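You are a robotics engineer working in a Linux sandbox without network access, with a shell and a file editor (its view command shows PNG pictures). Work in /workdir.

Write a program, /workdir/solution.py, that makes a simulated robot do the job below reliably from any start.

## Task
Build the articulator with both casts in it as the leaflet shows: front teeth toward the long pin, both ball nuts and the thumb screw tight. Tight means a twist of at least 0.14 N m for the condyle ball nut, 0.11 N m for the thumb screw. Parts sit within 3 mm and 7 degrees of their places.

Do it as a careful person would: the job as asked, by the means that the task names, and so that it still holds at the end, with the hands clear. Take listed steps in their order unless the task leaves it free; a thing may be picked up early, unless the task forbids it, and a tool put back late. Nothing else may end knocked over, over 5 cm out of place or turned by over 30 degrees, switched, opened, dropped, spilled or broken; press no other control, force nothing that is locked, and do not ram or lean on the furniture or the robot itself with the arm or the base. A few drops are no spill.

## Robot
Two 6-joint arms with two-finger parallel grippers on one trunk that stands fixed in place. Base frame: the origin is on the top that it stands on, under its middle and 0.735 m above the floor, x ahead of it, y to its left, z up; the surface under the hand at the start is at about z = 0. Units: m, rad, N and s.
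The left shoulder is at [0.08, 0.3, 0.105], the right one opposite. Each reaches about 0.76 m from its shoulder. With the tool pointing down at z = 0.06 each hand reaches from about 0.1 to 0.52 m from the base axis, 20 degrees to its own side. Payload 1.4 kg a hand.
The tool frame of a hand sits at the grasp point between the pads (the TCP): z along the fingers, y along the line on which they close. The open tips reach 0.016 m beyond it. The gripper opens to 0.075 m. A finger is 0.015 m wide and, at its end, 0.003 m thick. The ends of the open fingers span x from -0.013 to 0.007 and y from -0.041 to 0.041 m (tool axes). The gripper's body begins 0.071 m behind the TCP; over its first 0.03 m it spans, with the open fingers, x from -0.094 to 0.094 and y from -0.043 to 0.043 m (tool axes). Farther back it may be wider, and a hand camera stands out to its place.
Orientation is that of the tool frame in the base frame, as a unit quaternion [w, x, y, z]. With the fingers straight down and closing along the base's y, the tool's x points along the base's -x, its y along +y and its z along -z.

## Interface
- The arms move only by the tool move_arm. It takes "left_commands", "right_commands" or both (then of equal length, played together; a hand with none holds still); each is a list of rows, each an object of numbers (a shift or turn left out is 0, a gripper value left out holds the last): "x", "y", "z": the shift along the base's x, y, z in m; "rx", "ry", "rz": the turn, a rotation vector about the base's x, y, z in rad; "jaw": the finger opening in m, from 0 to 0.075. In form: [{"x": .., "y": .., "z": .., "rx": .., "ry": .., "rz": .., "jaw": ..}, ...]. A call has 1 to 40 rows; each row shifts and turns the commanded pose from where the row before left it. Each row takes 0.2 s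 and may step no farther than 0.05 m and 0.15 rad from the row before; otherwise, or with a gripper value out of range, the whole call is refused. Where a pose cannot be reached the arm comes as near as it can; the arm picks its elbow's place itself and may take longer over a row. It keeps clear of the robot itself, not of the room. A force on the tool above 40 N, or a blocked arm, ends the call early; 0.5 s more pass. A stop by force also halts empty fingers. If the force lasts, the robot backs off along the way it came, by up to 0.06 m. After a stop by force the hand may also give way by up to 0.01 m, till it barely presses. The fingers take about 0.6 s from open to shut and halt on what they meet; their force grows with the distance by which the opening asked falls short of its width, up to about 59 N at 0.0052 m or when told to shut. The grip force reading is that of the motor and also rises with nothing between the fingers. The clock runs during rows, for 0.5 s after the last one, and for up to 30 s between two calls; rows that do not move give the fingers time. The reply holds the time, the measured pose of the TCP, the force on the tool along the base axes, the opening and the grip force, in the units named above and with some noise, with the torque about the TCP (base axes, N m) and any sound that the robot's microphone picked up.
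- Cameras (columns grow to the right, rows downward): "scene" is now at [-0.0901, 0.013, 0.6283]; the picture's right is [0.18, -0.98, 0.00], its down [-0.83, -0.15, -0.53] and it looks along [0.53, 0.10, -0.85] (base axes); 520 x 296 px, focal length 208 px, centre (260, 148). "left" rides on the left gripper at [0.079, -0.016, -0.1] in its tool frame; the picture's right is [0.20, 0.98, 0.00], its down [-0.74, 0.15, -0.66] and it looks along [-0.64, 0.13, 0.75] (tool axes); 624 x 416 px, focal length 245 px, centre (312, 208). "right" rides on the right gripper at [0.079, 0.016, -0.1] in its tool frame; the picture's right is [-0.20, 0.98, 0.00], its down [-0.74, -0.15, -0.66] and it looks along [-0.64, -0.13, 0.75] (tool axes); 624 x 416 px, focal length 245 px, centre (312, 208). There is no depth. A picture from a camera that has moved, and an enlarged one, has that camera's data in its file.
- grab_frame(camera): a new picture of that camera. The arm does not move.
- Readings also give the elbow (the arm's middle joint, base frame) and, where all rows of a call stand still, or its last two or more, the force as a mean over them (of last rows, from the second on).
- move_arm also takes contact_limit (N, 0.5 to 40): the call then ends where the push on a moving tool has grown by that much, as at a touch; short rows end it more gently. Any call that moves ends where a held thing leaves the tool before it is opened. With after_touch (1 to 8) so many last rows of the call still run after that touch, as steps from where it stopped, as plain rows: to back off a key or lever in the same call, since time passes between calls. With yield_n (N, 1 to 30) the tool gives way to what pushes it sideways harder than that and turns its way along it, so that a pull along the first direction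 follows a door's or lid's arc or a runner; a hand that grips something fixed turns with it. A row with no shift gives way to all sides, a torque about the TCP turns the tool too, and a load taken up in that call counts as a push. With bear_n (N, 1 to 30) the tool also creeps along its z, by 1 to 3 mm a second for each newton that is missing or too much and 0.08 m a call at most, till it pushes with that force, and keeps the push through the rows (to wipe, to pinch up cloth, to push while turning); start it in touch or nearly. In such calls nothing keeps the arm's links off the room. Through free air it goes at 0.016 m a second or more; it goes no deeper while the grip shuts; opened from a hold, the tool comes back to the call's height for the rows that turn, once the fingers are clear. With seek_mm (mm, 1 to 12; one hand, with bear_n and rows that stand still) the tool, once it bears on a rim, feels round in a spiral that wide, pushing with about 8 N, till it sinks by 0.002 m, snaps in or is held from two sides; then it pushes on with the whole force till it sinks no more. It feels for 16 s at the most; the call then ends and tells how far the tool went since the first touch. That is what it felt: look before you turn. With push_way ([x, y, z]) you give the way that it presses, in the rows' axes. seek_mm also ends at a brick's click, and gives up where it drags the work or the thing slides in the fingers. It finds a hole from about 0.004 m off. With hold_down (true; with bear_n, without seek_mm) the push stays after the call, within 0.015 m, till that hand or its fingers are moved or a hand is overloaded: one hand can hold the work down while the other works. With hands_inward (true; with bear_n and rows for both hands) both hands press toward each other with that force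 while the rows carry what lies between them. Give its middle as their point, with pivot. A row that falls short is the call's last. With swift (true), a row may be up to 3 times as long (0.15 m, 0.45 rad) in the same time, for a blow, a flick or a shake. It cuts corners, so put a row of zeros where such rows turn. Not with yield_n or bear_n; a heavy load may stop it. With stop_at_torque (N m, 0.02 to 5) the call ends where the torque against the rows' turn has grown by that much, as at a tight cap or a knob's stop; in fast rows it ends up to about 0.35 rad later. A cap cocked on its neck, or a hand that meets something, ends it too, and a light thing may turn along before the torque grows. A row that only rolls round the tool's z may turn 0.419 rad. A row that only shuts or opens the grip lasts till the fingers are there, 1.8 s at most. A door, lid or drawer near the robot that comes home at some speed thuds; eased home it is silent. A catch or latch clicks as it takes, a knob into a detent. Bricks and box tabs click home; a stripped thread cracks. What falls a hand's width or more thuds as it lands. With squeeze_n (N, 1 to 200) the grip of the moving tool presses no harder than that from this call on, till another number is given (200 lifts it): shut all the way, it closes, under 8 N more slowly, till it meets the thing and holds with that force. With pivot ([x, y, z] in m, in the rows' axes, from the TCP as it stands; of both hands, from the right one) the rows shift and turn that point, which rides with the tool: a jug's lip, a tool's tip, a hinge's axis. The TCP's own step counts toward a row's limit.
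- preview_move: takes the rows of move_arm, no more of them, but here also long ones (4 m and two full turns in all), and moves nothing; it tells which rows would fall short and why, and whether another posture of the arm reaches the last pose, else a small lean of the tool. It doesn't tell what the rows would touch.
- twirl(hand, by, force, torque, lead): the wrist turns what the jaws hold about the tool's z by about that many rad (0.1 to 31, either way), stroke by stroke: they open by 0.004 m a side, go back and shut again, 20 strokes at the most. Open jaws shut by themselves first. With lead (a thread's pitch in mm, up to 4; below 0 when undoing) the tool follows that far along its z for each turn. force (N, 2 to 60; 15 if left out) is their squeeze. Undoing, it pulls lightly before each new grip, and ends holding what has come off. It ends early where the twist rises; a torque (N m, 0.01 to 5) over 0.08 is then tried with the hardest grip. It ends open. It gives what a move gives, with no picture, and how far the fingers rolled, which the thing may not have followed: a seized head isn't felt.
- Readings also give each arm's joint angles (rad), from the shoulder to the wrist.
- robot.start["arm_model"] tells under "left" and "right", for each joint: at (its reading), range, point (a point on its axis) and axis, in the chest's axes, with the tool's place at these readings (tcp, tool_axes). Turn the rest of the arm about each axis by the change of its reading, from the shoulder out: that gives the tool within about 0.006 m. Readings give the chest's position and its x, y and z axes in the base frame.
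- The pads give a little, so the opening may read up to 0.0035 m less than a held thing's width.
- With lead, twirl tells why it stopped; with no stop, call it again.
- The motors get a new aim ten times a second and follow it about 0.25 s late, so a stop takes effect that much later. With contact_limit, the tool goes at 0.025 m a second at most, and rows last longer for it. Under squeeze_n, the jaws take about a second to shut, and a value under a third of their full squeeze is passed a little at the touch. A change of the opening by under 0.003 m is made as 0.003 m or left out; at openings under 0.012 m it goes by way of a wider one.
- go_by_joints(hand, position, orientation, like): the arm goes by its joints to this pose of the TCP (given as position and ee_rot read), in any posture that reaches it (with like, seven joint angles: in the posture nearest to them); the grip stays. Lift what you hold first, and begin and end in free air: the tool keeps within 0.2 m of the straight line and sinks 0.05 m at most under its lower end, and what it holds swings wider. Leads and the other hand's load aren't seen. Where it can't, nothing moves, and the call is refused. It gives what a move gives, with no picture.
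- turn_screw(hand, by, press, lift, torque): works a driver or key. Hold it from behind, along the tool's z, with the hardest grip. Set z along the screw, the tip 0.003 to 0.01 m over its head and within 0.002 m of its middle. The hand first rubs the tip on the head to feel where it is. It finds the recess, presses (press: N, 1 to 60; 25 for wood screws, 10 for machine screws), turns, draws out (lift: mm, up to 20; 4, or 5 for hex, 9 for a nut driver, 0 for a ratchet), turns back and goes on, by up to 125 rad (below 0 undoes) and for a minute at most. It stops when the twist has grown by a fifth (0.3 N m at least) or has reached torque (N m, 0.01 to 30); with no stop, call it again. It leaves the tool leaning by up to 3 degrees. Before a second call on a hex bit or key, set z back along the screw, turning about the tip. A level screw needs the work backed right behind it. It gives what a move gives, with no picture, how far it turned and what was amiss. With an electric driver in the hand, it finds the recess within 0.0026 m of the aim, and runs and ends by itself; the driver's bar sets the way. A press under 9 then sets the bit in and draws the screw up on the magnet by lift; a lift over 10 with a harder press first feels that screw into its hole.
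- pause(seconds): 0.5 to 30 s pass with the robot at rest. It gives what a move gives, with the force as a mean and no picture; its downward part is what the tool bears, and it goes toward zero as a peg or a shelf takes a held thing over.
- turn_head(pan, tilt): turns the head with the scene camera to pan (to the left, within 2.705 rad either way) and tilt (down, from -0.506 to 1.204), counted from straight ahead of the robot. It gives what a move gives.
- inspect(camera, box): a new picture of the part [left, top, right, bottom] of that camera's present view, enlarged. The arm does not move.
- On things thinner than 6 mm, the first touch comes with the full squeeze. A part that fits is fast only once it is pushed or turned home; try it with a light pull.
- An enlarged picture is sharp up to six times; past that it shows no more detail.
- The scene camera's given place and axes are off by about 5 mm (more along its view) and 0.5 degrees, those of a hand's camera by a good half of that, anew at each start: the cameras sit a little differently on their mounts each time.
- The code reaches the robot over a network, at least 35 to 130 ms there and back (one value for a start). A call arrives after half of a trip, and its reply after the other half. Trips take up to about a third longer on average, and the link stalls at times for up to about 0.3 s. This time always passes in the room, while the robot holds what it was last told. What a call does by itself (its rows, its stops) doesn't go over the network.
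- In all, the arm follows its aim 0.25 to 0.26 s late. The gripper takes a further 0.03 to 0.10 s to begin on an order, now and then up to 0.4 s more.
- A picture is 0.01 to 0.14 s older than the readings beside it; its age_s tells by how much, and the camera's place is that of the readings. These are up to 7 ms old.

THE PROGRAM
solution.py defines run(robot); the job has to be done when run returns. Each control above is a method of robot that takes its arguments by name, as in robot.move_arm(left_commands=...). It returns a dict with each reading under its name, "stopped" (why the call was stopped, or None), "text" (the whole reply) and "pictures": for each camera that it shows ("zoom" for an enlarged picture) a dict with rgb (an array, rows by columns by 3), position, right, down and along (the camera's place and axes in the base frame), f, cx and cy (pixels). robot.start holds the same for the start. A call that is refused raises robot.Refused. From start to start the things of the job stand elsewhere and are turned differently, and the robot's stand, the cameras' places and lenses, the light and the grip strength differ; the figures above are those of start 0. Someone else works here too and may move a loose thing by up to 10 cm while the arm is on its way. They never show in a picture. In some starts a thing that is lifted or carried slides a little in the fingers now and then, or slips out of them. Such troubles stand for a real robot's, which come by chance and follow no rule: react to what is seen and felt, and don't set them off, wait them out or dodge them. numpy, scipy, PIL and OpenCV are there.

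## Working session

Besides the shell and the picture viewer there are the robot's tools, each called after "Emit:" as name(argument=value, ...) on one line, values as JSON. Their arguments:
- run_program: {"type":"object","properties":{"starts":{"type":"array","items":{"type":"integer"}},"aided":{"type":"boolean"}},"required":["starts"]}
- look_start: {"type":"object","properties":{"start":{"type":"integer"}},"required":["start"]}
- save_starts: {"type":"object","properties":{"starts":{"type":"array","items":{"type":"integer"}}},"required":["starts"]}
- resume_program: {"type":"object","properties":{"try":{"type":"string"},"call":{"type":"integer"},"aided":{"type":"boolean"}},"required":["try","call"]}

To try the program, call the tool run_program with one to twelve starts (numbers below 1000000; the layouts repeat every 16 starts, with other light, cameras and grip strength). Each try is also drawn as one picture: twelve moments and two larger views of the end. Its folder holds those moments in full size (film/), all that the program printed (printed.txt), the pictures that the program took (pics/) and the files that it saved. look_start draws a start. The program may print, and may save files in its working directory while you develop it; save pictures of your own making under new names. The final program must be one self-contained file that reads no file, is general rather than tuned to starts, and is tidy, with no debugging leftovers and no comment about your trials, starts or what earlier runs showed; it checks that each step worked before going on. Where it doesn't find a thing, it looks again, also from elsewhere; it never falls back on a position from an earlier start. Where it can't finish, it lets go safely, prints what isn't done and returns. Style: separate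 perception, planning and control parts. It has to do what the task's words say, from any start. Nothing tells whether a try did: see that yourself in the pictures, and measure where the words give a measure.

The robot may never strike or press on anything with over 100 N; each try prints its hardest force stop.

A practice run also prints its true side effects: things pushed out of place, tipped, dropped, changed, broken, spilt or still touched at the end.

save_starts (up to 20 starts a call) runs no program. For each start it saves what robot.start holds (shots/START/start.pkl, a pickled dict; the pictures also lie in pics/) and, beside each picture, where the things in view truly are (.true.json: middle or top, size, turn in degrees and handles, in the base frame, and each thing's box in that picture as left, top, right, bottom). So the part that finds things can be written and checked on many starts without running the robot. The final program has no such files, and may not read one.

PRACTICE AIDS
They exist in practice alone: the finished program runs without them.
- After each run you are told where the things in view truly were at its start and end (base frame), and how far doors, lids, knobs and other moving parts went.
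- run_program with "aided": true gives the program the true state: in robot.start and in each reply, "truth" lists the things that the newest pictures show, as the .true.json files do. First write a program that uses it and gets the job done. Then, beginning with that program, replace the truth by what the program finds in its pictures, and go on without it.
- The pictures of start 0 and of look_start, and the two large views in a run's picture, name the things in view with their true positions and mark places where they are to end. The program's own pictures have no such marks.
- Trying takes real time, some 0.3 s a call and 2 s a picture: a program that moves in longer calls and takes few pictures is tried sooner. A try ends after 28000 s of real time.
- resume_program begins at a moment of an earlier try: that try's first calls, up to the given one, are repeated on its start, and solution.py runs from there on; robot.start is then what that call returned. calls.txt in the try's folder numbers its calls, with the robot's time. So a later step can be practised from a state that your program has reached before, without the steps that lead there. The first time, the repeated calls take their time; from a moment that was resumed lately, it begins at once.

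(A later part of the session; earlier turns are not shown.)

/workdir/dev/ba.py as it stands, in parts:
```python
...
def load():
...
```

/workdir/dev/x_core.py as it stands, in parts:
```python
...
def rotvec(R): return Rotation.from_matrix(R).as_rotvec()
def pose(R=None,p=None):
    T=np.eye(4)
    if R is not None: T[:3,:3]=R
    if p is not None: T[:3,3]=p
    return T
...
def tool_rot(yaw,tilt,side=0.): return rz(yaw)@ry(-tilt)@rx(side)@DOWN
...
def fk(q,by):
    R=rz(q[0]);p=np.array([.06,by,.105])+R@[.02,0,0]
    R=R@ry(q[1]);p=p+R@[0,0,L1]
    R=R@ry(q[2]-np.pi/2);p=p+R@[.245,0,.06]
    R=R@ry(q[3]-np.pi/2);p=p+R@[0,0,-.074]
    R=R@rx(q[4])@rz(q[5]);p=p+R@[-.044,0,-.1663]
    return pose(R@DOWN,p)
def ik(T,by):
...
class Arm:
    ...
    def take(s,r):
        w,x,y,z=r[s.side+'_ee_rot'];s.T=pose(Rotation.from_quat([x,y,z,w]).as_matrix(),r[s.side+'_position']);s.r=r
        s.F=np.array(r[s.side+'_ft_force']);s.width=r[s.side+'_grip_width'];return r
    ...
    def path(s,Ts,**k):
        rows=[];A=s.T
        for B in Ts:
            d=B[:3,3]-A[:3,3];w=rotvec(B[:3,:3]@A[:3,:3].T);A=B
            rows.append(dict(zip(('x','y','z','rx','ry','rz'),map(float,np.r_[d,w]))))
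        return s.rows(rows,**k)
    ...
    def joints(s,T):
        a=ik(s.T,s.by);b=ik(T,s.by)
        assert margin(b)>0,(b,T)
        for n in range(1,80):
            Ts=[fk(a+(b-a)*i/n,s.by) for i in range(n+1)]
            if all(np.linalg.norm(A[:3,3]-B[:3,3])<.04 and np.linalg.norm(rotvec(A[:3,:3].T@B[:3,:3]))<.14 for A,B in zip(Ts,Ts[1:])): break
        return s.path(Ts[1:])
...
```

View /workdir/pics/a.png

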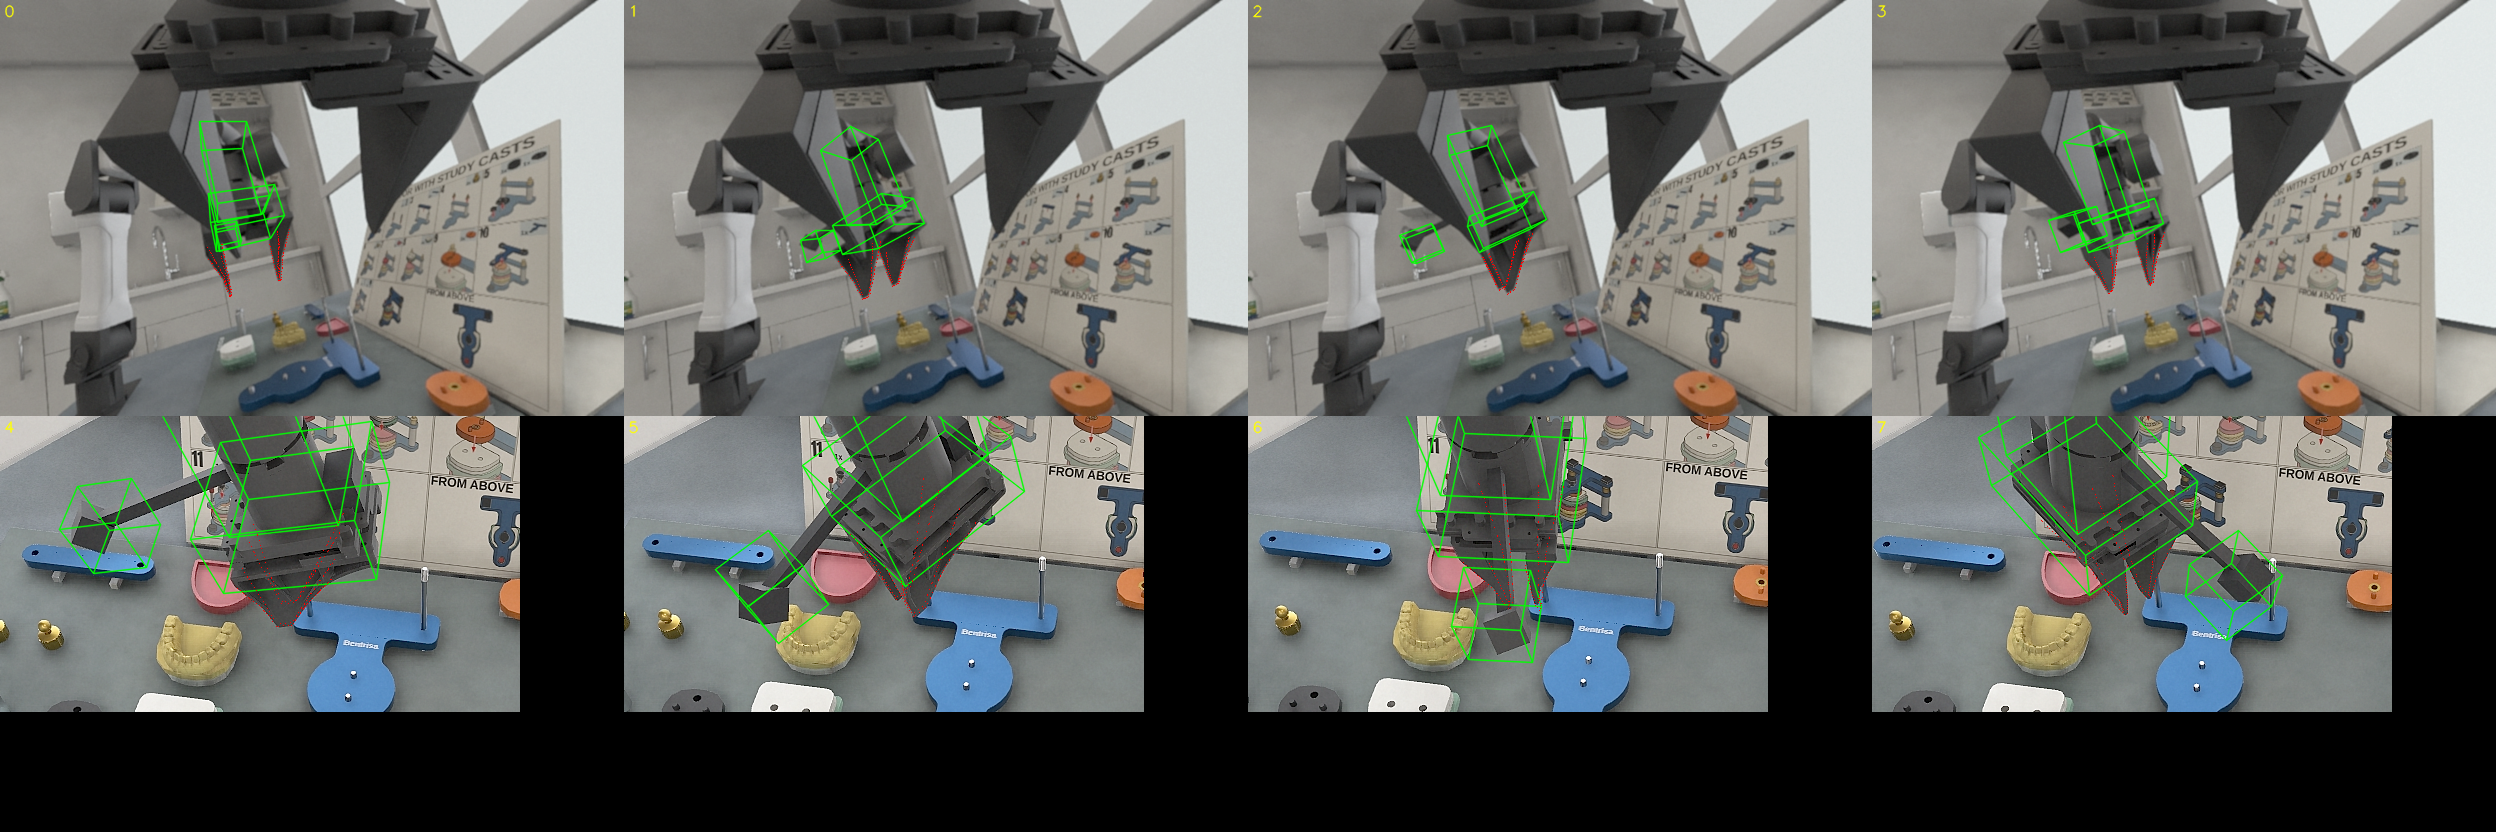

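```bash
cd /workdir/dev; python3 - <<'E'
import pickle,numpy as np
for i in range(16):
    s=pickle.load(open(f'/workdir/shots/{i}/start.pkl','rb'))
    if i<1:
        print({k:v for k,v in s.items() if k not in('pictures','text','arm_model')});print({k:v for k,v in s['pictures']['left'].items() if k!='rgb'});print(s['arm_model']['left'])
    print(i,s['chest position'],s['head pan, tilt'],np.round(s['pictures']['scene']['position'],3),s['left_position'])
E
cat > /workdir/solution.py <<'E'
import sys; sys.path.insert(0,'/workdir/dev')
from x_core import *
import pickle
def run(robot):
    L=Arm(robot,'left');log=[];rng=np.random.default_rng(0)
    L.joints(pose(tool_rot(-.3,.35),[.40,.15,.17]))
    L.take(robot.pause(seconds=1))
    q0=ik(L.T,L.by);cur=[fk(q0,L.by)]
    def play(qs,tag):
        rows=[]
        for q in qs:
            B=fk(q,L.by);A=cur[0];cur[0]=B
            rows.append(dict(zip(('x','y','z','rx','ry','rz'),map(float,np.r_[B[:3,3]-A[:3,3],rotvec(B[:3,:3]@A[:3,:3].T)]))))
        r=L.take(robot.move_arm(left_commands=rows))
        log.append((tag,qs[-1],L.T,r['left_joint angles'],r['left_ft_force'],r['left_ft_torque'],r['clock']))
    # triangle sweeps of all joints together
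    amp=np.array([1,1,1,2,2,2])*.002
    for s in list(range(1,11))+list(range(9,-11,-1))+list(range(-9,1)): play([q0+amp*s],'sweep')
    # random goals: plain, then dithered
    for k in range(14):
        q=q0+rng.normal(size=6)*amp*4;play([q],'plain')
    for k in range(14):
        q=q0+rng.normal(size=6)*amp*4;a=amp*np.array([1,-1,1,1,1,1])
        play([q+a*s for s in (9,-7.5,6,-5,4,-3,2,-1,0)],'dither')
    for k in range(10):
        q=q0+rng.normal(size=6)*amp*4;a=amp*np.array([1,-1,1,1,1,1])
        play([q+a*s for s in (7,7,-5,-5,3.5,3.5,-2.5,-2.5,1.5,1.5,0)],'dither2')
    for k in range(4):
        r=L.take(robot.pause(seconds=1));log.append(('rest',q,L.T,r['left_joint angles'],r['left_ft_force'],r['left_ft_torque'],r['clock']))
    pickle.dump((q0,log),open('log.pkl','wb'))
E
```

```text
{'stopped': None, 'clock': 0.0, 'left_position': [0.392, 0.2968, 0.1181], 'left_ee_rot': [-0.017, 0.0, 1.0, -0.002], 'left_ft_force': [0.4, 0.3, 0.3], 'left_ft_torque': [-0.02, 0.0, 0.04], 'left_grip_width': 0.075, 'left_grip_force': 0.0, 'left_joint angles': [0.007, 0.438, 0.0, 1.323, 1.414, 1.567, 0.007], 'left_elbow': [0.192, 0.2991, 0.3439], 'right_position': [0.3962, -0.2967, 0.1216], 'right_ee_rot': [-0.013, 0.001, 1.0, 0.002], 'right_ft_force': [-0.1, 1.2, -0.2], 'right_ft_torque': [-0.01, 0.01, -0.01], 'right_grip_width': 0.075, 'right_grip_force': 0.1, 'right_joint angles': [0.007, 0.45, 0.0, 1.288, 1.429, 1.567, 0.009], 'right_elbow': [0.1951, -0.299, 0.343], 'chest position': [0.0002, 0.0001, 0.1047], 'chest axes': [[1.0, 0.0, 0.0], [0.0, 1.0, 0.0], [0.0, 0.0, 1.0]], 'head pan, tilt': [0.183, 1.007]}
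{'position': array([0.3159, 0.2807, 0.2211]), 'right': array([-0.2021,  0.9793,  0.0041]), 'down': array([0.759 , 0.1541, 0.6326]), 'along': array([ 0.6189,  0.1309, -0.7745]), 'f': 245.3, 'cx': 312.0, 'cy': 208.0, 'age_s': 0.03}
{'at': [0.00716, 0.43755, 0.0, 1.32348, 1.41319, 1.56748, 0.00681], 'range': [[-2.58309, 3.01942], [-1.53589, 2.05949], [0.0, 0.0], [0.03491, 3.05433], [-1.53589, 1.53589], [0.03491, 3.10669], [-2.05949, 2.05949]], 'point': [[0.06, 0.3, -0.0409], [0.08, 0.2998, 0.0], [0.08, 0.2998, 0.0], [0.1919, 0.299, 0.2392], [0.4438, 0.2973, 0.2517], [0.4809, 0.297, 0.1765], [0.4402, 0.2972, 0.1425]], 'axis': [[0.0, 0.0, -1.0], [0.0071, 1.0, 0.0], [0.0, 0.0, 0.0], [0.0071, 1.0, 0.0], [0.0071, 1.0, 0.0], [0.9994, -0.0071, -0.0327], [0.0327, 0.003, 0.9995]], 'slides': [False, False, False, False, False, False, False], 'tcp': [0.392, 0.2968, 0.013], 'tool_axes': [[-0.9995, 0.0002, 0.0327], [0.0001, 1.0, -0.003], [-0.0327, -0.003, -0.9995]]}
0 [0.0002, 0.0001, 0.1047] [0.183, 1.007] [-0.09   0.013  0.628] [0.392, 0.2968, 0.1181]
1 [0.0, -0.0001, 0.105] [0.065, 1.009] [-0.089  0.005  0.628] [0.3965, 0.2964, 0.1167]
2 [-0.0001, -0.0, 0.1049] [0.093, 1.033] [-0.091  0.006  0.626] [0.3966, 0.2967, 0.116]
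3 [-0.0002, 0.0001, 0.1051] [0.211, 1.044] [-0.093  0.014  0.626] [0.189, 0.6272, 0.1167]
4 [0.0, 0.0001, 0.105] [0.129, 0.97] [-0.087  0.01   0.631] [0.158, 0.5383, 0.1207]
5 [-0.0, 0.0001, 0.105] [0.305, 1.012] [-0.092  0.021  0.628] [0.2025, 0.6232, 0.1163]
6 [0.0, -0.0, 0.1049] [0.183, 0.846] [-0.081  0.015  0.64 ] [0.3965, 0.2967, 0.1162]
7 [-0.0001, -0.0001, 0.105] [0.269, 1.119] [-0.099  0.017  0.621] [0.3959, 0.297, 0.1168]
8 [-0.0, -0.0, 0.1051] [0.154, 0.82] [-0.079  0.012  0.643] [0.3959, 0.2964, 0.1173]
9 [-0.0001, 0.0002, 0.1049] [0.187, 1.042] [-0.092  0.013  0.626] [0.3946, 0.2966, 0.12]
10 [0.0002, 0.0002, 0.105] [0.279, 0.983] [-0.09  0.02  0.63] [0.3935, 0.2968, 0.117]
11 [-0.0001, -0.0001, 0.1049] [0.351, 0.895] [-0.087  0.027  0.637] [0.1893, 0.6282, 0.1173]
12 [0.0, -0.0, 0.1049] [0.215, 0.796] [-0.079  0.018  0.645] [0.3969, 0.2964, 0.1169]
13 [0.0001, -0.0, 0.1051] [0.173, 0.782] [-0.077  0.014  0.646] [0.3972, 0.2964, 0.1179]
14 [-0.0, 0.0001, 0.1049] [0.405, 0.813] [-0.084  0.033  0.643] [0.1889, 0.6277, 0.1165]
15 [0.0, -0.0001, 0.1049] [0.161, 0.97] [-0.087  0.012  0.631] [0.3967, 0.2968, 0.1133]
```

Emit:
run_program(starts=[0,2])

```text
start 0: the program ran to its end; ended at 112 s after 84 calls; force stops 0; side effects: none; picture: runs/007_start0/film.png
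truly, at the start (base frame, m): pillar middle [0.317, 0.446, 0.038], turned -96.0 degrees; pillar middle [0.311, 0.391, 0.038], turned -96.0 degrees; cross bar middle [0.494, 0.353, 0.021], turned -96.0 degrees; incisal table middle [0.246, -0.17, 0.014], turned -96.0 degrees; lower mounting plate middle [0.305, 0.321, 0.015], turned -96.0 degrees; lower cast middle [0.383, 0.223, 0.025], turned -96.0 degrees; wax bite middle [0.473, 0.215, 0.014], turned -96.0 degrees; upper cast middle [0.288, 0.222, 0.029], turned -96.0 degrees; upper mounting plate middle [0.468, -0.087, 0.021], turned -96.0 degrees; upper arm middle [0.378, -0.239, 0.025], turned -96.0 degrees; incisal pin middle [0.236, -0.281, 0.064], turned -96.0 degrees; condyle ball nut middle [0.405, 0.422, 0.023], turned -96.0 degrees; condyle ball nut middle [0.4, 0.367, 0.023], turned -96.0 degrees; thumb screw middle [0.24, -0.23, 0.038], turned -96.0 degrees; articulator base middle [0.361, 0.074, 0.055], turned -96.0 degrees; articulator work board middle [0.366, 0.074, 0.019], turned -96.0 degrees
truly, at the end (base frame, m): pillar middle [0.317, 0.446, 0.038], turned -96.0 degrees; pillar middle [0.311, 0.391, 0.038], turned -96.0 degrees; cross bar middle [0.494, 0.353, 0.021], turned -96.0 degrees; incisal table middle [0.246, -0.17, 0.014], turned -96.0 degrees; lower mounting plate middle [0.305, 0.321, 0.015], turned -96.0 degrees; lower cast middle [0.383, 0.223, 0.025], turned -96.0 degrees; wax bite middle [0.473, 0.215, 0.014], turned -96.0 degrees; upper cast middle [0.288, 0.222, 0.029], turned -96.0 degrees; upper mounting plate middle [0.468, -0.087, 0.021], turned -96.0 degrees; upper arm middle [0.378, -0.239, 0.025], turned -96.0 degrees; incisal pin middle [0.236, -0.281, 0.064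], turned -96.0 degrees; condyle ball nut middle [0.405, 0.422, 0.023], turned -96.0 degrees; condyle ball nut middle [0.4, 0.367, 0.023], turned -96.0 degrees; thumb screw middle [0.24, -0.23, 0.038], turned -96.0 degrees; articulator base middle [0.361, 0.074, 0.055], turned -96.0 degrees; articulator work board middle [0.366, 0.074, 0.019], turned -96.0 degrees

start 2: the program ran to its end; ended at 115 s after 84 calls; force stops 0; side effects: none; picture: runs/007_start2/film.png
truly, at the start (base frame, m): pillar middle [0.353, 0.418, 0.038], turned -100.0 degrees; pillar middle [0.343, 0.364, 0.038], turned -100.0 degrees; cross bar middle [0.521, 0.31, 0.021], turned -100.0 degrees; incisal table middle [0.231, -0.19, 0.014], turned -100.0 degrees; lower mounting plate middle [0.33, 0.295, 0.015], turned -100.0 degrees; lower cast middle [0.401, 0.19, 0.025], turned -100.0 degrees; wax bite middle [0.489, 0.174, 0.014], turned -100.0 degrees; upper cast middle [0.305, 0.198, 0.029], turned -100.0 degrees; upper mounting plate middle [0.459, -0.126, 0.021], turned -100.0 degrees; upper arm middle [0.357, -0.269, 0.025], turned -100.0 degrees; incisal pin middle [0.212, -0.3, 0.064], turned -100.0 degrees; condyle ball nut middle [0.439, 0.387, 0.023], turned -100.0 degrees; condyle ball nut middle [0.429, 0.332, 0.023], turned -100.0 degrees; thumb screw middle [0.22, -0.249, 0.038], turned -100.0 degrees; articulator base middle [0.366, 0.044, 0.055], turned -100.0 degrees; articulator work board middle [0.371, 0.043, 0.019], turned -100.0 degrees
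truly, at the end (base frame, m): pillar middle [0.353, 0.418, 0.038], turned -100.0 degrees; pillar middle [0.343, 0.364, 0.038], turned -100.0 degrees; cross bar middle [0.521, 0.31, 0.021], turned -100.0 degrees; incisal table middle [0.231, -0.19, 0.014], turned -100.0 degrees; lower mounting plate middle [0.33, 0.295, 0.015], turned -100.0 degrees; lower cast middle [0.401, 0.19, 0.025], turned -100.0 degrees; wax bite middle [0.489, 0.174, 0.014], turned -100.0 degrees; upper cast middle [0.305, 0.198, 0.029], turned -100.0 degrees; upper mounting plate middle [0.459, -0.126, 0.021], turned -100.0 degrees; upper arm middle [0.357, -0.269, 0.025], turned -100.0 degrees; incisal pin middle [0.212, -0.3, 0.064], turned -100.0 degrees; condyle ball nut middle [0.439, 0.387, 0.023], turned -100.0 degrees; condyle ball nut middle [0.429, 0.332, 0.023], turned -100.0 degrees; thumb screw middle [0.22, -0.249, 0.038], turned -100.0 degrees; articulator base middle [0.366, 0.044, 0.055], turned -100.0 degrees; articulator work board middle [0.371, 0.043, 0.019], turned -100.0 degrees
```

```bash
cd /workdir/dev; cat > fr0.py <<'E'
from x_core import *
import pickle
np.set_printoptions(precision=1,suppress=True,linewidth=170)
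for st in (0,2):
    q0,log=pickle.load(open(f'/workdir/runs/007_start{st}/log.pkl','rb'));prev=0
    for i,(tag,q,T,ja,F,M,c) in enumerate(log):
        r=ik(T,.3);j=np.array(ja)[[0,1,3,4,5,6]]*[-1,1,1,1,-1,-1]+[0,0,0,0,np.pi/2,0]
        if (st==0 or tag!='sweep') and not (tag=='sweep' and i%2): print(tag,(q-q0)[:3]*1e3,'lag',(r-q)*1e3,'mm',(T-fk(q,.3))[:3,3]*1e3,F,round(c-prev,2))
        prev=c
E
python3 fr0.py
```

```text
sweep [2. 2. 2.] lag [ 2.  -4.4  1.9 -5.9 -6.2 -1.3] mm [ 0.6 -0.5  1.2] [1.0, 0.0, 0.0] 4.0
sweep [6. 6. 6.] lag [  2.5  -9.6   7.4 -13.8  -6.4  -6.7] mm [ 1.2 -0.4  1.7] [1.8, -0.6, 2.2] 0.8
sweep [10. 10. 10.] lag [ 0.6 -9.3 -1.3 -8.1 -4.3 -5.4] mm [ 1.4 -0.9  3.8] [-0.3, 0.4, 0.5] 0.8
sweep [14. 14. 14.] lag [ -3.8 -10.    2.2  -6.6   0.7  -1.8] mm [ 0.1 -1.3  3. ] [-4.4, 1.7, -2.8] 0.7
sweep [18. 18. 18.] lag [-2.3 -9.4  1.5 -6.5 -1.9 -7.2] mm [ 0.4 -1.1  2.9] [-1.8, 1.1, 0.1] 0.7
sweep [18. 18. 18.] lag [  0.5 -10.9   7.4 -11.2  -3.5  -1.5] mm [ 0.5 -0.6  1.9] [0.8, -1.2, 0.8] 0.8
sweep [14. 14. 14.] lag [ 2.2 -5.9  6.7 -7.9  4.3  0.3] mm [0.8 1.3 0.4] [0.7, -0.2, 0.7] 0.8
sweep [10. 10. 10.] lag [ 3.2 -2.7  9.5 -4.1  5.1  1.8] mm [-0.2  2.2 -1.6] [3.4, -1.2, 2.6] 0.8
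sweep [6. 6. 6.] lag [ 6.4 -3.4  9.3 -6.7  3.   3. ] mm [ 0.7  2.6 -1.2] [-2.0, 1.2, -0.8] 0.7
sweep [2. 2. 2.] lag [ 2.7 -2.   6.  -3.3  4.4  2.7] mm [ 0.2  1.7 -0.9] [4.7, -2.7, 3.9] 0.8
sweep [-2. -2. -2.] lag [ 3.3  3.1  0.   4.   7.2 -1.9] mm [ 0.3  2.6 -1.2] [-1.4, 1.0, -2.4] 0.7
sweep [-6. -6. -6.] lag [ 8.6 -1.8  6.  -1.6  0.6  0.4] mm [ 0.6  3.4 -1. ] [4.1, -3.2, 2.0] 0.8
sweep [-10. -10. -10.] lag [ 6.1 -5.  12.7 -9.4  3.  -1.5] mm [ 0.8  2.8 -1.5] [4.8, -2.2, 2.6] 0.8
sweep [-14. -14. -14.] lag [ 4.3 -1.1  9.  -3.   0.1 -2.7] mm [-0.2  2.  -2.1] [-3.8, 2.1, -3.6] 0.8
sweep [-18. -18. -18.] lag [ 3.5 -4.1 12.6 -7.2  5.6  3.7] mm [ 0.1  2.3 -1.9] [1.4, 0.2, -0.3] 0.8
sweep [-18. -18. -18.] lag [ 2.  -4.4  5.3 -6.8  2.2 -2.8] mm [0.8 1.  0.4] [-0.9, 0.9, -0.8] 0.7
sweep [-14. -14. -14.] lag [ 3.1 -5.4 -0.5 -7.  -4.3 -7.4] mm [1.5 0.1 2.5] [-0.3, 0.1, 0.0] 0.7
sweep [-10. -10. -10.] lag [  1.3 -10.    5.6 -13.   -7.9  -7.7] mm [ 1.  -1.   2.6] [-4.6, 1.4, -4.0] 0.7
sweep [-6. -6. -6.] lag [ 0.4 -7.   0.9 -9.2 -2.6 -6.2] mm [ 1.4 -0.6  2.7] [-6.7, 2.1, -3.4] 0.7
sweep [-2. -2. -2.] lag [-1.3 -9.5  3.3 -8.8 -3.3 -4.9] mm [ 0.4 -1.1  2.8] [-4.0, 2.1, -3.7] 0.7
plain [ 1.  -1.1  5.1] lag [ 1.1 -5.8 -4.6 -3.6  1.5 -9.1] mm [1.6 0.4 3.5] [0.5, -1.1, 1.0] 0.8
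plain [10.4  7.6 -5.6] lag [-1.3 -8.   3.8  0.1  4.2  0.5] mm [-1.1  0.7  1.7] [4.2, -1.1, 1.9] 0.7
plain [-18.6  -1.8 -10. ] lag [ 6.9 -3.1  6.7 -8.1 -0.9  1. ] mm [ 1.5  2.  -0.5] [3.3, -1.7, 2.1] 0.8
plain [ 3.3  8.3 -1. ] lag [ 0.7 -7.2 -5.9 -6.5 -1.  -5.1] mm [ 2.2 -0.6  4.4] [2.0, -1.5, 1.8] 0.8
plain [ 7.2  0.8 -5.9] lag [ 1.3  0.7 -2.2 10.4 -3.5 -2.3] mm [-1.9  0.8 -0.1] [-4.1, 1.4, -2.5] 0.7
plain [-8.1 -1.7 -1.3] lag [ 2.8 -1.6 -1.7 -8.2 -0.8 -5.3] mm [2.4 0.1 1.4] [3.1, -1.1, 0.9] 0.8
plain [-5.2 -1.   6.3] lag [ 2.  -4.1  1.9 -7.9 -0.6 -6.3] mm [1.5 0.3 1.2] [4.1, -2.7, 3.4] 0.7
plain [10.8  6.3  2.1] lag [-0.1 -8.   1.1  8.3 -4.9 -4. ] mm [-2.8  0.5  2.2] [-3.3, 1.3, -2.4] 0.8
plain [14.4 10.5  2.9] lag [ -2.6 -11.4   2.   -0.2   4.7   2.9] mm [-1.1  0.1  3.5] [-4.6, 3.0, -1.8] 0.7
plain [-10.3   3.2   3.4] lag [ 4.2 -9.   9.3 -8.3  7.5  2.8] mm [0.8 2.6 0.8] [5.1, -1.5, 3.5] 1.0
plain [-3.5 -9.4 13.9] lag [ 2.1 -3.7  3.6 -1.1 -7.4 -4.5] mm [-0.7  0.   0.3] [1.8, -1.0, 1.5] 0.7
plain [12.7 10.6  5.1] lag [  2.9 -19.5  13.3  -3.9  -3.5  -8.9] mm [-2.3  2.   3.3] [-0.8, 0.5, 0.1] 0.8
plain [ 8.  -4.9 14.6] lag [  6.8  -8.2  12.2 -13.5   2.2  -8.7] mm [ 1.6  2.9 -0.1] [6.2, -3.7, 3.2] 0.7
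plain [ 0.4 16.   1.5] lag [  6.7 -17.3  14.3 -10.3  -2.4   3.4] mm [-0.4  2.3  2.4] [0.5, -0.1, -0.2] 0.8
dither [-10.2   5.    4.6] lag [ 4.1 -8.2  9.7 -9.3 -2.  -3.3] mm [0.4 1.3 0.4] [4.7, -2.2, 3.5] 2.3
dither [-2.3 12.6 -3.5] lag [-1.4 -6.6  6.4 -6.5  2.  -2. ] mm [-0.1 -0.1  0.8] [-2.3, 0.8, -1.8] 2.4
dither [  1.3  -4.7 -10.7] lag [ 0.1 -4.1  1.  -3.2  2.4 -3. ] mm [0.5 0.4 1.3] [-0.8, 1.7, -0.1] 2.4
dither [-1.3 -8.6  7. ] lag [ 2.  -5.3  8.4 -5.2  0.7 -1.5] mm [-0.3  1.1 -0.4] [0.6, 0.4, 1.3] 2.4
dither [-18.    3.1  -4.7] lag [ 2.6 -5.   3.4 -3.6 -0.7 -1.9] mm [0.3 0.9 0.9] [0.7, -0.7, 0.5] 2.4
dither [ 5.6 -6.1 11.4] lag [ 2.5 -1.2  1.1 -2.4  0.5 -3.7] mm [0.7 1.  0.2] [-1.5, 0.4, -1.2] 2.4
dither [6.3 6.8 0.6] lag [ 0.6 -6.7  4.1 -2.8 -0.7 -5.2] mm [-0.4  0.5  1.3] [-1.1, 0.5, -1.3] 2.3
dither [-11.4   2.1  -4.5] lag [ 1.3 -8.4  8.  -6.   2.7 -3.1] mm [-0.1  1.2  0.9] [-1.0, 0.9, -0.8] 2.4
dither [ 2.9 10.6 -0.1] lag [  4.8 -10.1   9.7 -12.2  -0.2  -4.5] mm [1.2 1.6 1.2] [-0.5, -0.1, -0.5] 2.3
dither [-18.9   9.8   2.7] lag [ 2.7 -5.1  3.9 -2.5 -1.3 -6.4] mm [-0.   1.2  0.8] [-2.5, 1.9, -3.1] 2.4
dither [  2.6  -2.9 -15.2] lag [ 3.9  0.3 -3.2  0.  -0.5 -3.7] mm [1.2 1.2 0.8] [3.7, -3.2, 1.9] 2.4
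dither [-2.3  0.7 -6.8] lag [ 3.4 -4.6 -0.1 -4.2 -3.1 -4.6] mm [1.  0.6 1.8] [3.9, -2.4, 2.3] 2.3
dither [ 2.4 -0.8 -9.5] lag [ 2.7 -4.2  4.6 -6.1 -0.5 -6.6] mm [0.7 1.  0.5] [0.6, 0.4, -0.6] 2.4
dither [-4.2 -1.9 14.5] lag [-0.7 -6.5  6.5 -6.3  1.7 -2.4] mm [-0.1  0.2  0.6] [0.9, 0.0, -0.2] 2.3
dither2 [13.2  7.3  8.5] lag [ 0.5 -8.7  5.8 -2.4  3.3 -3.7] mm [-0.7  1.3  1.5] [-1.5, -0.6, -0.5] 2.8
dither2 [  4.9  -1.2 -11.8] lag [ 0.3 -2.6  2.9 -4.4  4.1 -0.8] mm [0.7 0.6 0.2] [-1.7, 0.7, -1.3] 2.7
dither2 [-1.6 -8.3  4.9] lag [ 4.6 -3.7  6.3 -6.2 -0.7 -6.1] mm [ 0.8  1.7 -0.2] [-0.8, 0.1, -0.6] 2.8
dither2 [-3.8 11.1  2.8] lag [ 0.6 -4.5  7.2 -5.   4.2  2.4] mm [-0.1  0.9 -0.3] [-1.0, 2.3, -0.8] 2.7
dither2 [ 8.7 -0.4 -2.3] lag [ 0.4 -1.8 -3.6  2.  -0.7  0.7] mm [ 0.1 -0.   1.6] [-5.7, 2.2, -3.8] 2.8
dither2 [-3.8  4.7 -5.3] lag [-1.6 -2.5 -3.6  4.5  0.1 -2.2] mm [-0.7 -0.2  1.7] [-5.3, 2.4, -4.4] 2.7
dither2 [ 6.4 -3.8  1.3] lag [ 3.4 -2.4 -0.9 -1.1  0.5 -1.1] mm [0.8 1.2 1.2] [-5.2, 2.7, -4.7] 2.8
dither2 [ 1.1 18.5 -6.3] lag [ 5.9 -2.6  2.  -3.1 -1.8 -1.9] mm [1.  1.7 0.5] [-6.1, 3.1, -4.3] 2.7
dither2 [-0.1 -4.5 -6.9] lag [ 2.  -6.3  3.5 -3.5 -2.9 -2.4] mm [-0.1  0.4  1.3] [2.9, -0.5, 1.0] 2.8
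dither2 [-5.2  5.4 -4. ] lag [ 3.7 -2.6 -1.6 -2.   0.  -0.1] mm [1.1 1.  1.4] [2.2, -0.6, -0.3] 2.9
rest [-5.2  5.4 -4. ] lag [ 2.8 -2.5 -1.2 -2.4  0.3  0.8] mm [1.  0.7 1.3] [0.0, 0.5, 0.8] 1.5
rest [-5.2  5.4 -4. ] lag [ 2.8 -2.5 -1.2 -2.4  0.3  0.8] mm [1.  0.7 1.3] [0.9, 0.7, 0.3] 1.5
rest [-5.2  5.4 -4. ] lag [ 2.8 -2.5 -1.2 -2.4  0.3  0.8] mm [1.  0.7 1.3] [0.3, 0.4, 0.5] 1.6
rest [-5.2  5.4 -4. ] lag [ 2.8 -2.5 -1.2 -2.4  0.3  0.8] mm [1.  0.7 1.3] [0.7, 0.5, -0.2] 1.6
plain [ 1.  -1.1  5.1] lag [ -3.7  -8.2   8.7 -12.5  10.5   4.5] mm [ 0.8 -0.2  0.9] [-4.3, 1.8, -3.3] 0.8
plain [10.4  7.6 -5.6] lag [-7.1 -8.7  8.1 -1.8 12.5  9. ] mm [-1.9 -0.3  0.8] [-3.4, 0.0, -2.0] 0.8
plain [-18.6  -1.8 -10. ] lag [-0.4  0.4 10.8 -9.3 11.  12.3] mm [ 0.7  0.9 -2.9] [-3.5, 2.9, -3.4] 0.8
plain [ 3.3  8.3 -1. ] lag [ -8.4 -11.1   4.6 -12.2  13.    7.5] mm [ 0.8 -1.7  3. ] [-0.2, 0.9, 0.8] 0.8
plain [ 7.2  0.8 -5.9] lag [-5.6 -2.9  6.2 -2.  10.3  9.8] mm [-1.1 -0.4 -0.7] [-0.7, -0.5, -1.1] 0.8
plain [-8.1 -1.7 -1.3] lag [  0.9  -4.2   7.4 -12.8   7.6   7.5] mm [ 1.8  0.6 -0.1] [2.0, -0.4, 1.1] 0.8
plain [-5.2 -1.   6.3] lag [ 0.2 -5.   3.5 -9.3 14.6  5. ] mm [2.1 1.6 1. ] [-4.8, 1.1, -2.8] 0.8
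plain [10.8  6.3  2.1] lag [ -8.1 -10.4   8.   -0.2   5.4   4. ] mm [-2.8 -1.2  1.4] [-3.1, 1.7, -2.5] 0.8
plain [14.4 10.5  2.9] lag [ -4.5 -12.8   9.6  -9.1  11.5  11.6] mm [-0.5 -0.1  2.2] [-5.0, 1.5, -3.2] 0.9
plain [-10.3   3.2   3.4] lag [  0.1  -1.9   6.5 -10.1  11.3  12.2] mm [ 1.6  0.8 -0.8] [-3.9, 2.3, -2.5] 1.0
plain [-3.5 -9.4 13.9] lag [-4.8  1.8  2.3 -1.5  9.2  5.5] mm [-0.1 -0.4 -1.2] [2.1, 0.2, 1.0] 0.8
plain [12.7 10.6  5.1] lag [-6.4 -9.3  4.5  2.2 11.5  6.3] mm [-2.1  0.   2. ] [-2.8, 0.7, -1.0] 0.8
plain [ 8.  -4.9 14.6] lag [-4.6  2.7 -0.6 -8.6 16.3  4.4] mm [ 2.5 -0.2 -0.4] [2.4, -1.3, 1.0] 0.8
plain [ 0.4 16.   1.5] lag [ -2.7 -15.   12.5 -13.9  11.7  10. ] mm [0.2 0.4 2.3] [-1.9, 1.3, -1.2] 0.8
dither [-10.2   5.    4.6] lag [ 1.1 -4.6  2.6 -3.6  7.7  4.2] mm [0.7 1.3 1. ] [0.6, -1.1, 0.9] 2.4
dither [-2.3 12.6 -3.5] lag [-7.1 -5.   7.  -8.  14.9  7.5] mm [ 0.1 -0.6  0.1] [-4.5, 2.0, -3.4] 2.4
dither [  1.3  -4.7 -10.7] lag [-4.7 -4.6  6.5 -5.6 12.6  6.5] mm [-0.1  0.1  0. ] [-0.4, 0.1, -0.2] 2.4
dither [-1.3 -8.6  7. ] lag [-1.2 -4.1  3.9 -4.6  7.6  6.6] mm [0.3 0.4 0.5] [4.8, -2.6, 2.1] 2.4
dither [-18.    3.1  -4.7] lag [-4.8 -4.6  1.6 -1.3 12.5  7.2] mm [-0.2  0.1  1.2] [2.2, -0.8, 1.5] 2.4
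dither [ 5.6 -6.1 11.4] lag [-5.2 -4.   5.6 -5.7 12.4  5.9] mm [ 0.  -0.1  0. ] [-4.4, 2.0, -4.0] 2.4
dither [6.3 6.8 0.6] lag [-3.3 -4.3  5.  -5.5 11.6  2.6] mm [0.3 0.5 0.3] [-1.7, 0.6, -0.7] 2.4
dither [-11.4   2.1  -4.5] lag [-4.4 -5.5  5.3 -5.1  8.7  3.6] mm [-0.3 -0.3  0.6] [2.0, -1.1, 0.4] 2.4
dither [ 2.9 10.6 -0.1] lag [-2.8 -2.9  0.7 -2.4  8.7  3.8] mm [0.4 0.1 0.9] [0.1, 0.5, 0.8] 2.4
dither [-18.9   9.8   2.7] lag [-2.6 -4.9  2.8 -3.8  9.3  9.1] mm [0.2 0.1 1.1] [-0.2, 1.1, 0.1] 2.4
dither [  2.6  -2.9 -15.2] lag [-4.5 -0.6 -1.7  0.  13.   6.1] mm [0.4 0.1 0.7] [0.9, -0.3, 0.2] 2.4
dither [-2.3  0.7 -6.8] lag [-1.8 -3.5 -2.4 -2.3  9.3  2.5] mm [1.  0.4 2. ] [0.6, 0.3, -1.7] 2.4
dither [ 2.4 -0.8 -9.5] lag [ 0.1 -5.4  4.8 -3.1  9.2  2.4] mm [0.1 1.5 0.7] [1.1, 0.0, 0.5] 2.5
dither [-4.2 -1.9 14.5] lag [-3.1 -5.3  3.9 -4.7 12.   6.2] mm [0.3 0.5 1. ] [-1.2, -0.4, -0.2] 2.3
dither2 [13.2  7.3  8.5] lag [-2.7 -4.1 -0.7  0.9  9.9  8.7] mm [-0.1  0.4  1.6] [-1.5, 0.2, -0.4] 2.8
dither2 [  4.9  -1.2 -11.8] lag [-4.5 -6.2  4.6 -4.6 13.5  8.4] mm [-0.   0.3  1. ] [0.1, -0.7, 0.3] 2.8
dither2 [-1.6 -8.3  4.9] lag [ 1.2 -2.7  1.3 -2.2 10.2  5.5] mm [0.9 1.7 0.6] [-4.8, 1.4, -3.9] 2.8
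dither2 [-3.8 11.1  2.8] lag [-4.3 -4.1  4.3 -4.9 12.9  7.5] mm [0.2 0.1 0.4] [-0.4, 0.9, -0.9] 2.9
dither2 [ 8.7 -0.4 -2.3] lag [-2.4 -1.9  2.3 -1.6  9.   7.9] mm [0.  0.3 0.1] [-0.4, 0.9, -0.8] 2.8
dither2 [-3.8  4.7 -5.3] lag [-5.5 -1.3 -3.2  1.8 13.6  9.3] mm [ 0.  -0.2  1.3] [-3.5, 1.0, -3.0] 2.8
dither2 [ 6.4 -3.8  1.3] lag [-3.7 -4.   4.  -2.1 11.2  8.3] mm [-0.4  0.3  0.3] [-1.9, 1.0, -1.2] 2.8
dither2 [ 1.1 18.5 -6.3] lag [-3.6 -2.4  0.7 -3.3 12.2  6.9] mm [0.7 0.1 0.7] [-1.2, 0.6, -0.6] 2.8
dither2 [-0.1 -4.5 -6.9] lag [-3.4 -0.8  1.5 -3.5 11.7  9. ] mm [ 0.6  0.1 -0. ] [-0.2, 0.3, -0.3] 2.7
dither2 [-5.2  5.4 -4. ] lag [-2.2 -2.4 -0.8 -0.8 10.3  8.1] mm [0.4 0.4 1.1] [-1.8, -0.6, -0.7] 2.8
rest [-5.2  5.4 -4. ] lag [-3.7 -1.8 -2.1  0.5 12.7  9.3] mm [0.3 0.2 1.2] [-0.3, 0.6, -0.7] 1.6
rest [-5.2  5.4 -4. ] lag [-3.7 -1.8 -2.1  0.5 12.7  9.3] mm [0.3 0.2 1.2] [-0.8, 0.0, -1.2] 1.6
rest [-5.2  5.4 -4. ] lag [-3.7 -1.8 -2.1  0.5 12.7  9.3] mm [0.3 0.2 1.2] [-1.6, 0.0, -0.6] 1.6
rest [-5.2  5.4 -4. ] lag [-3.7 -1.8 -2.1  0.5 12.7  9.3] mm [0.3 0.2 1.2] [-0.5, -0.6, -0.5] 1.6
```

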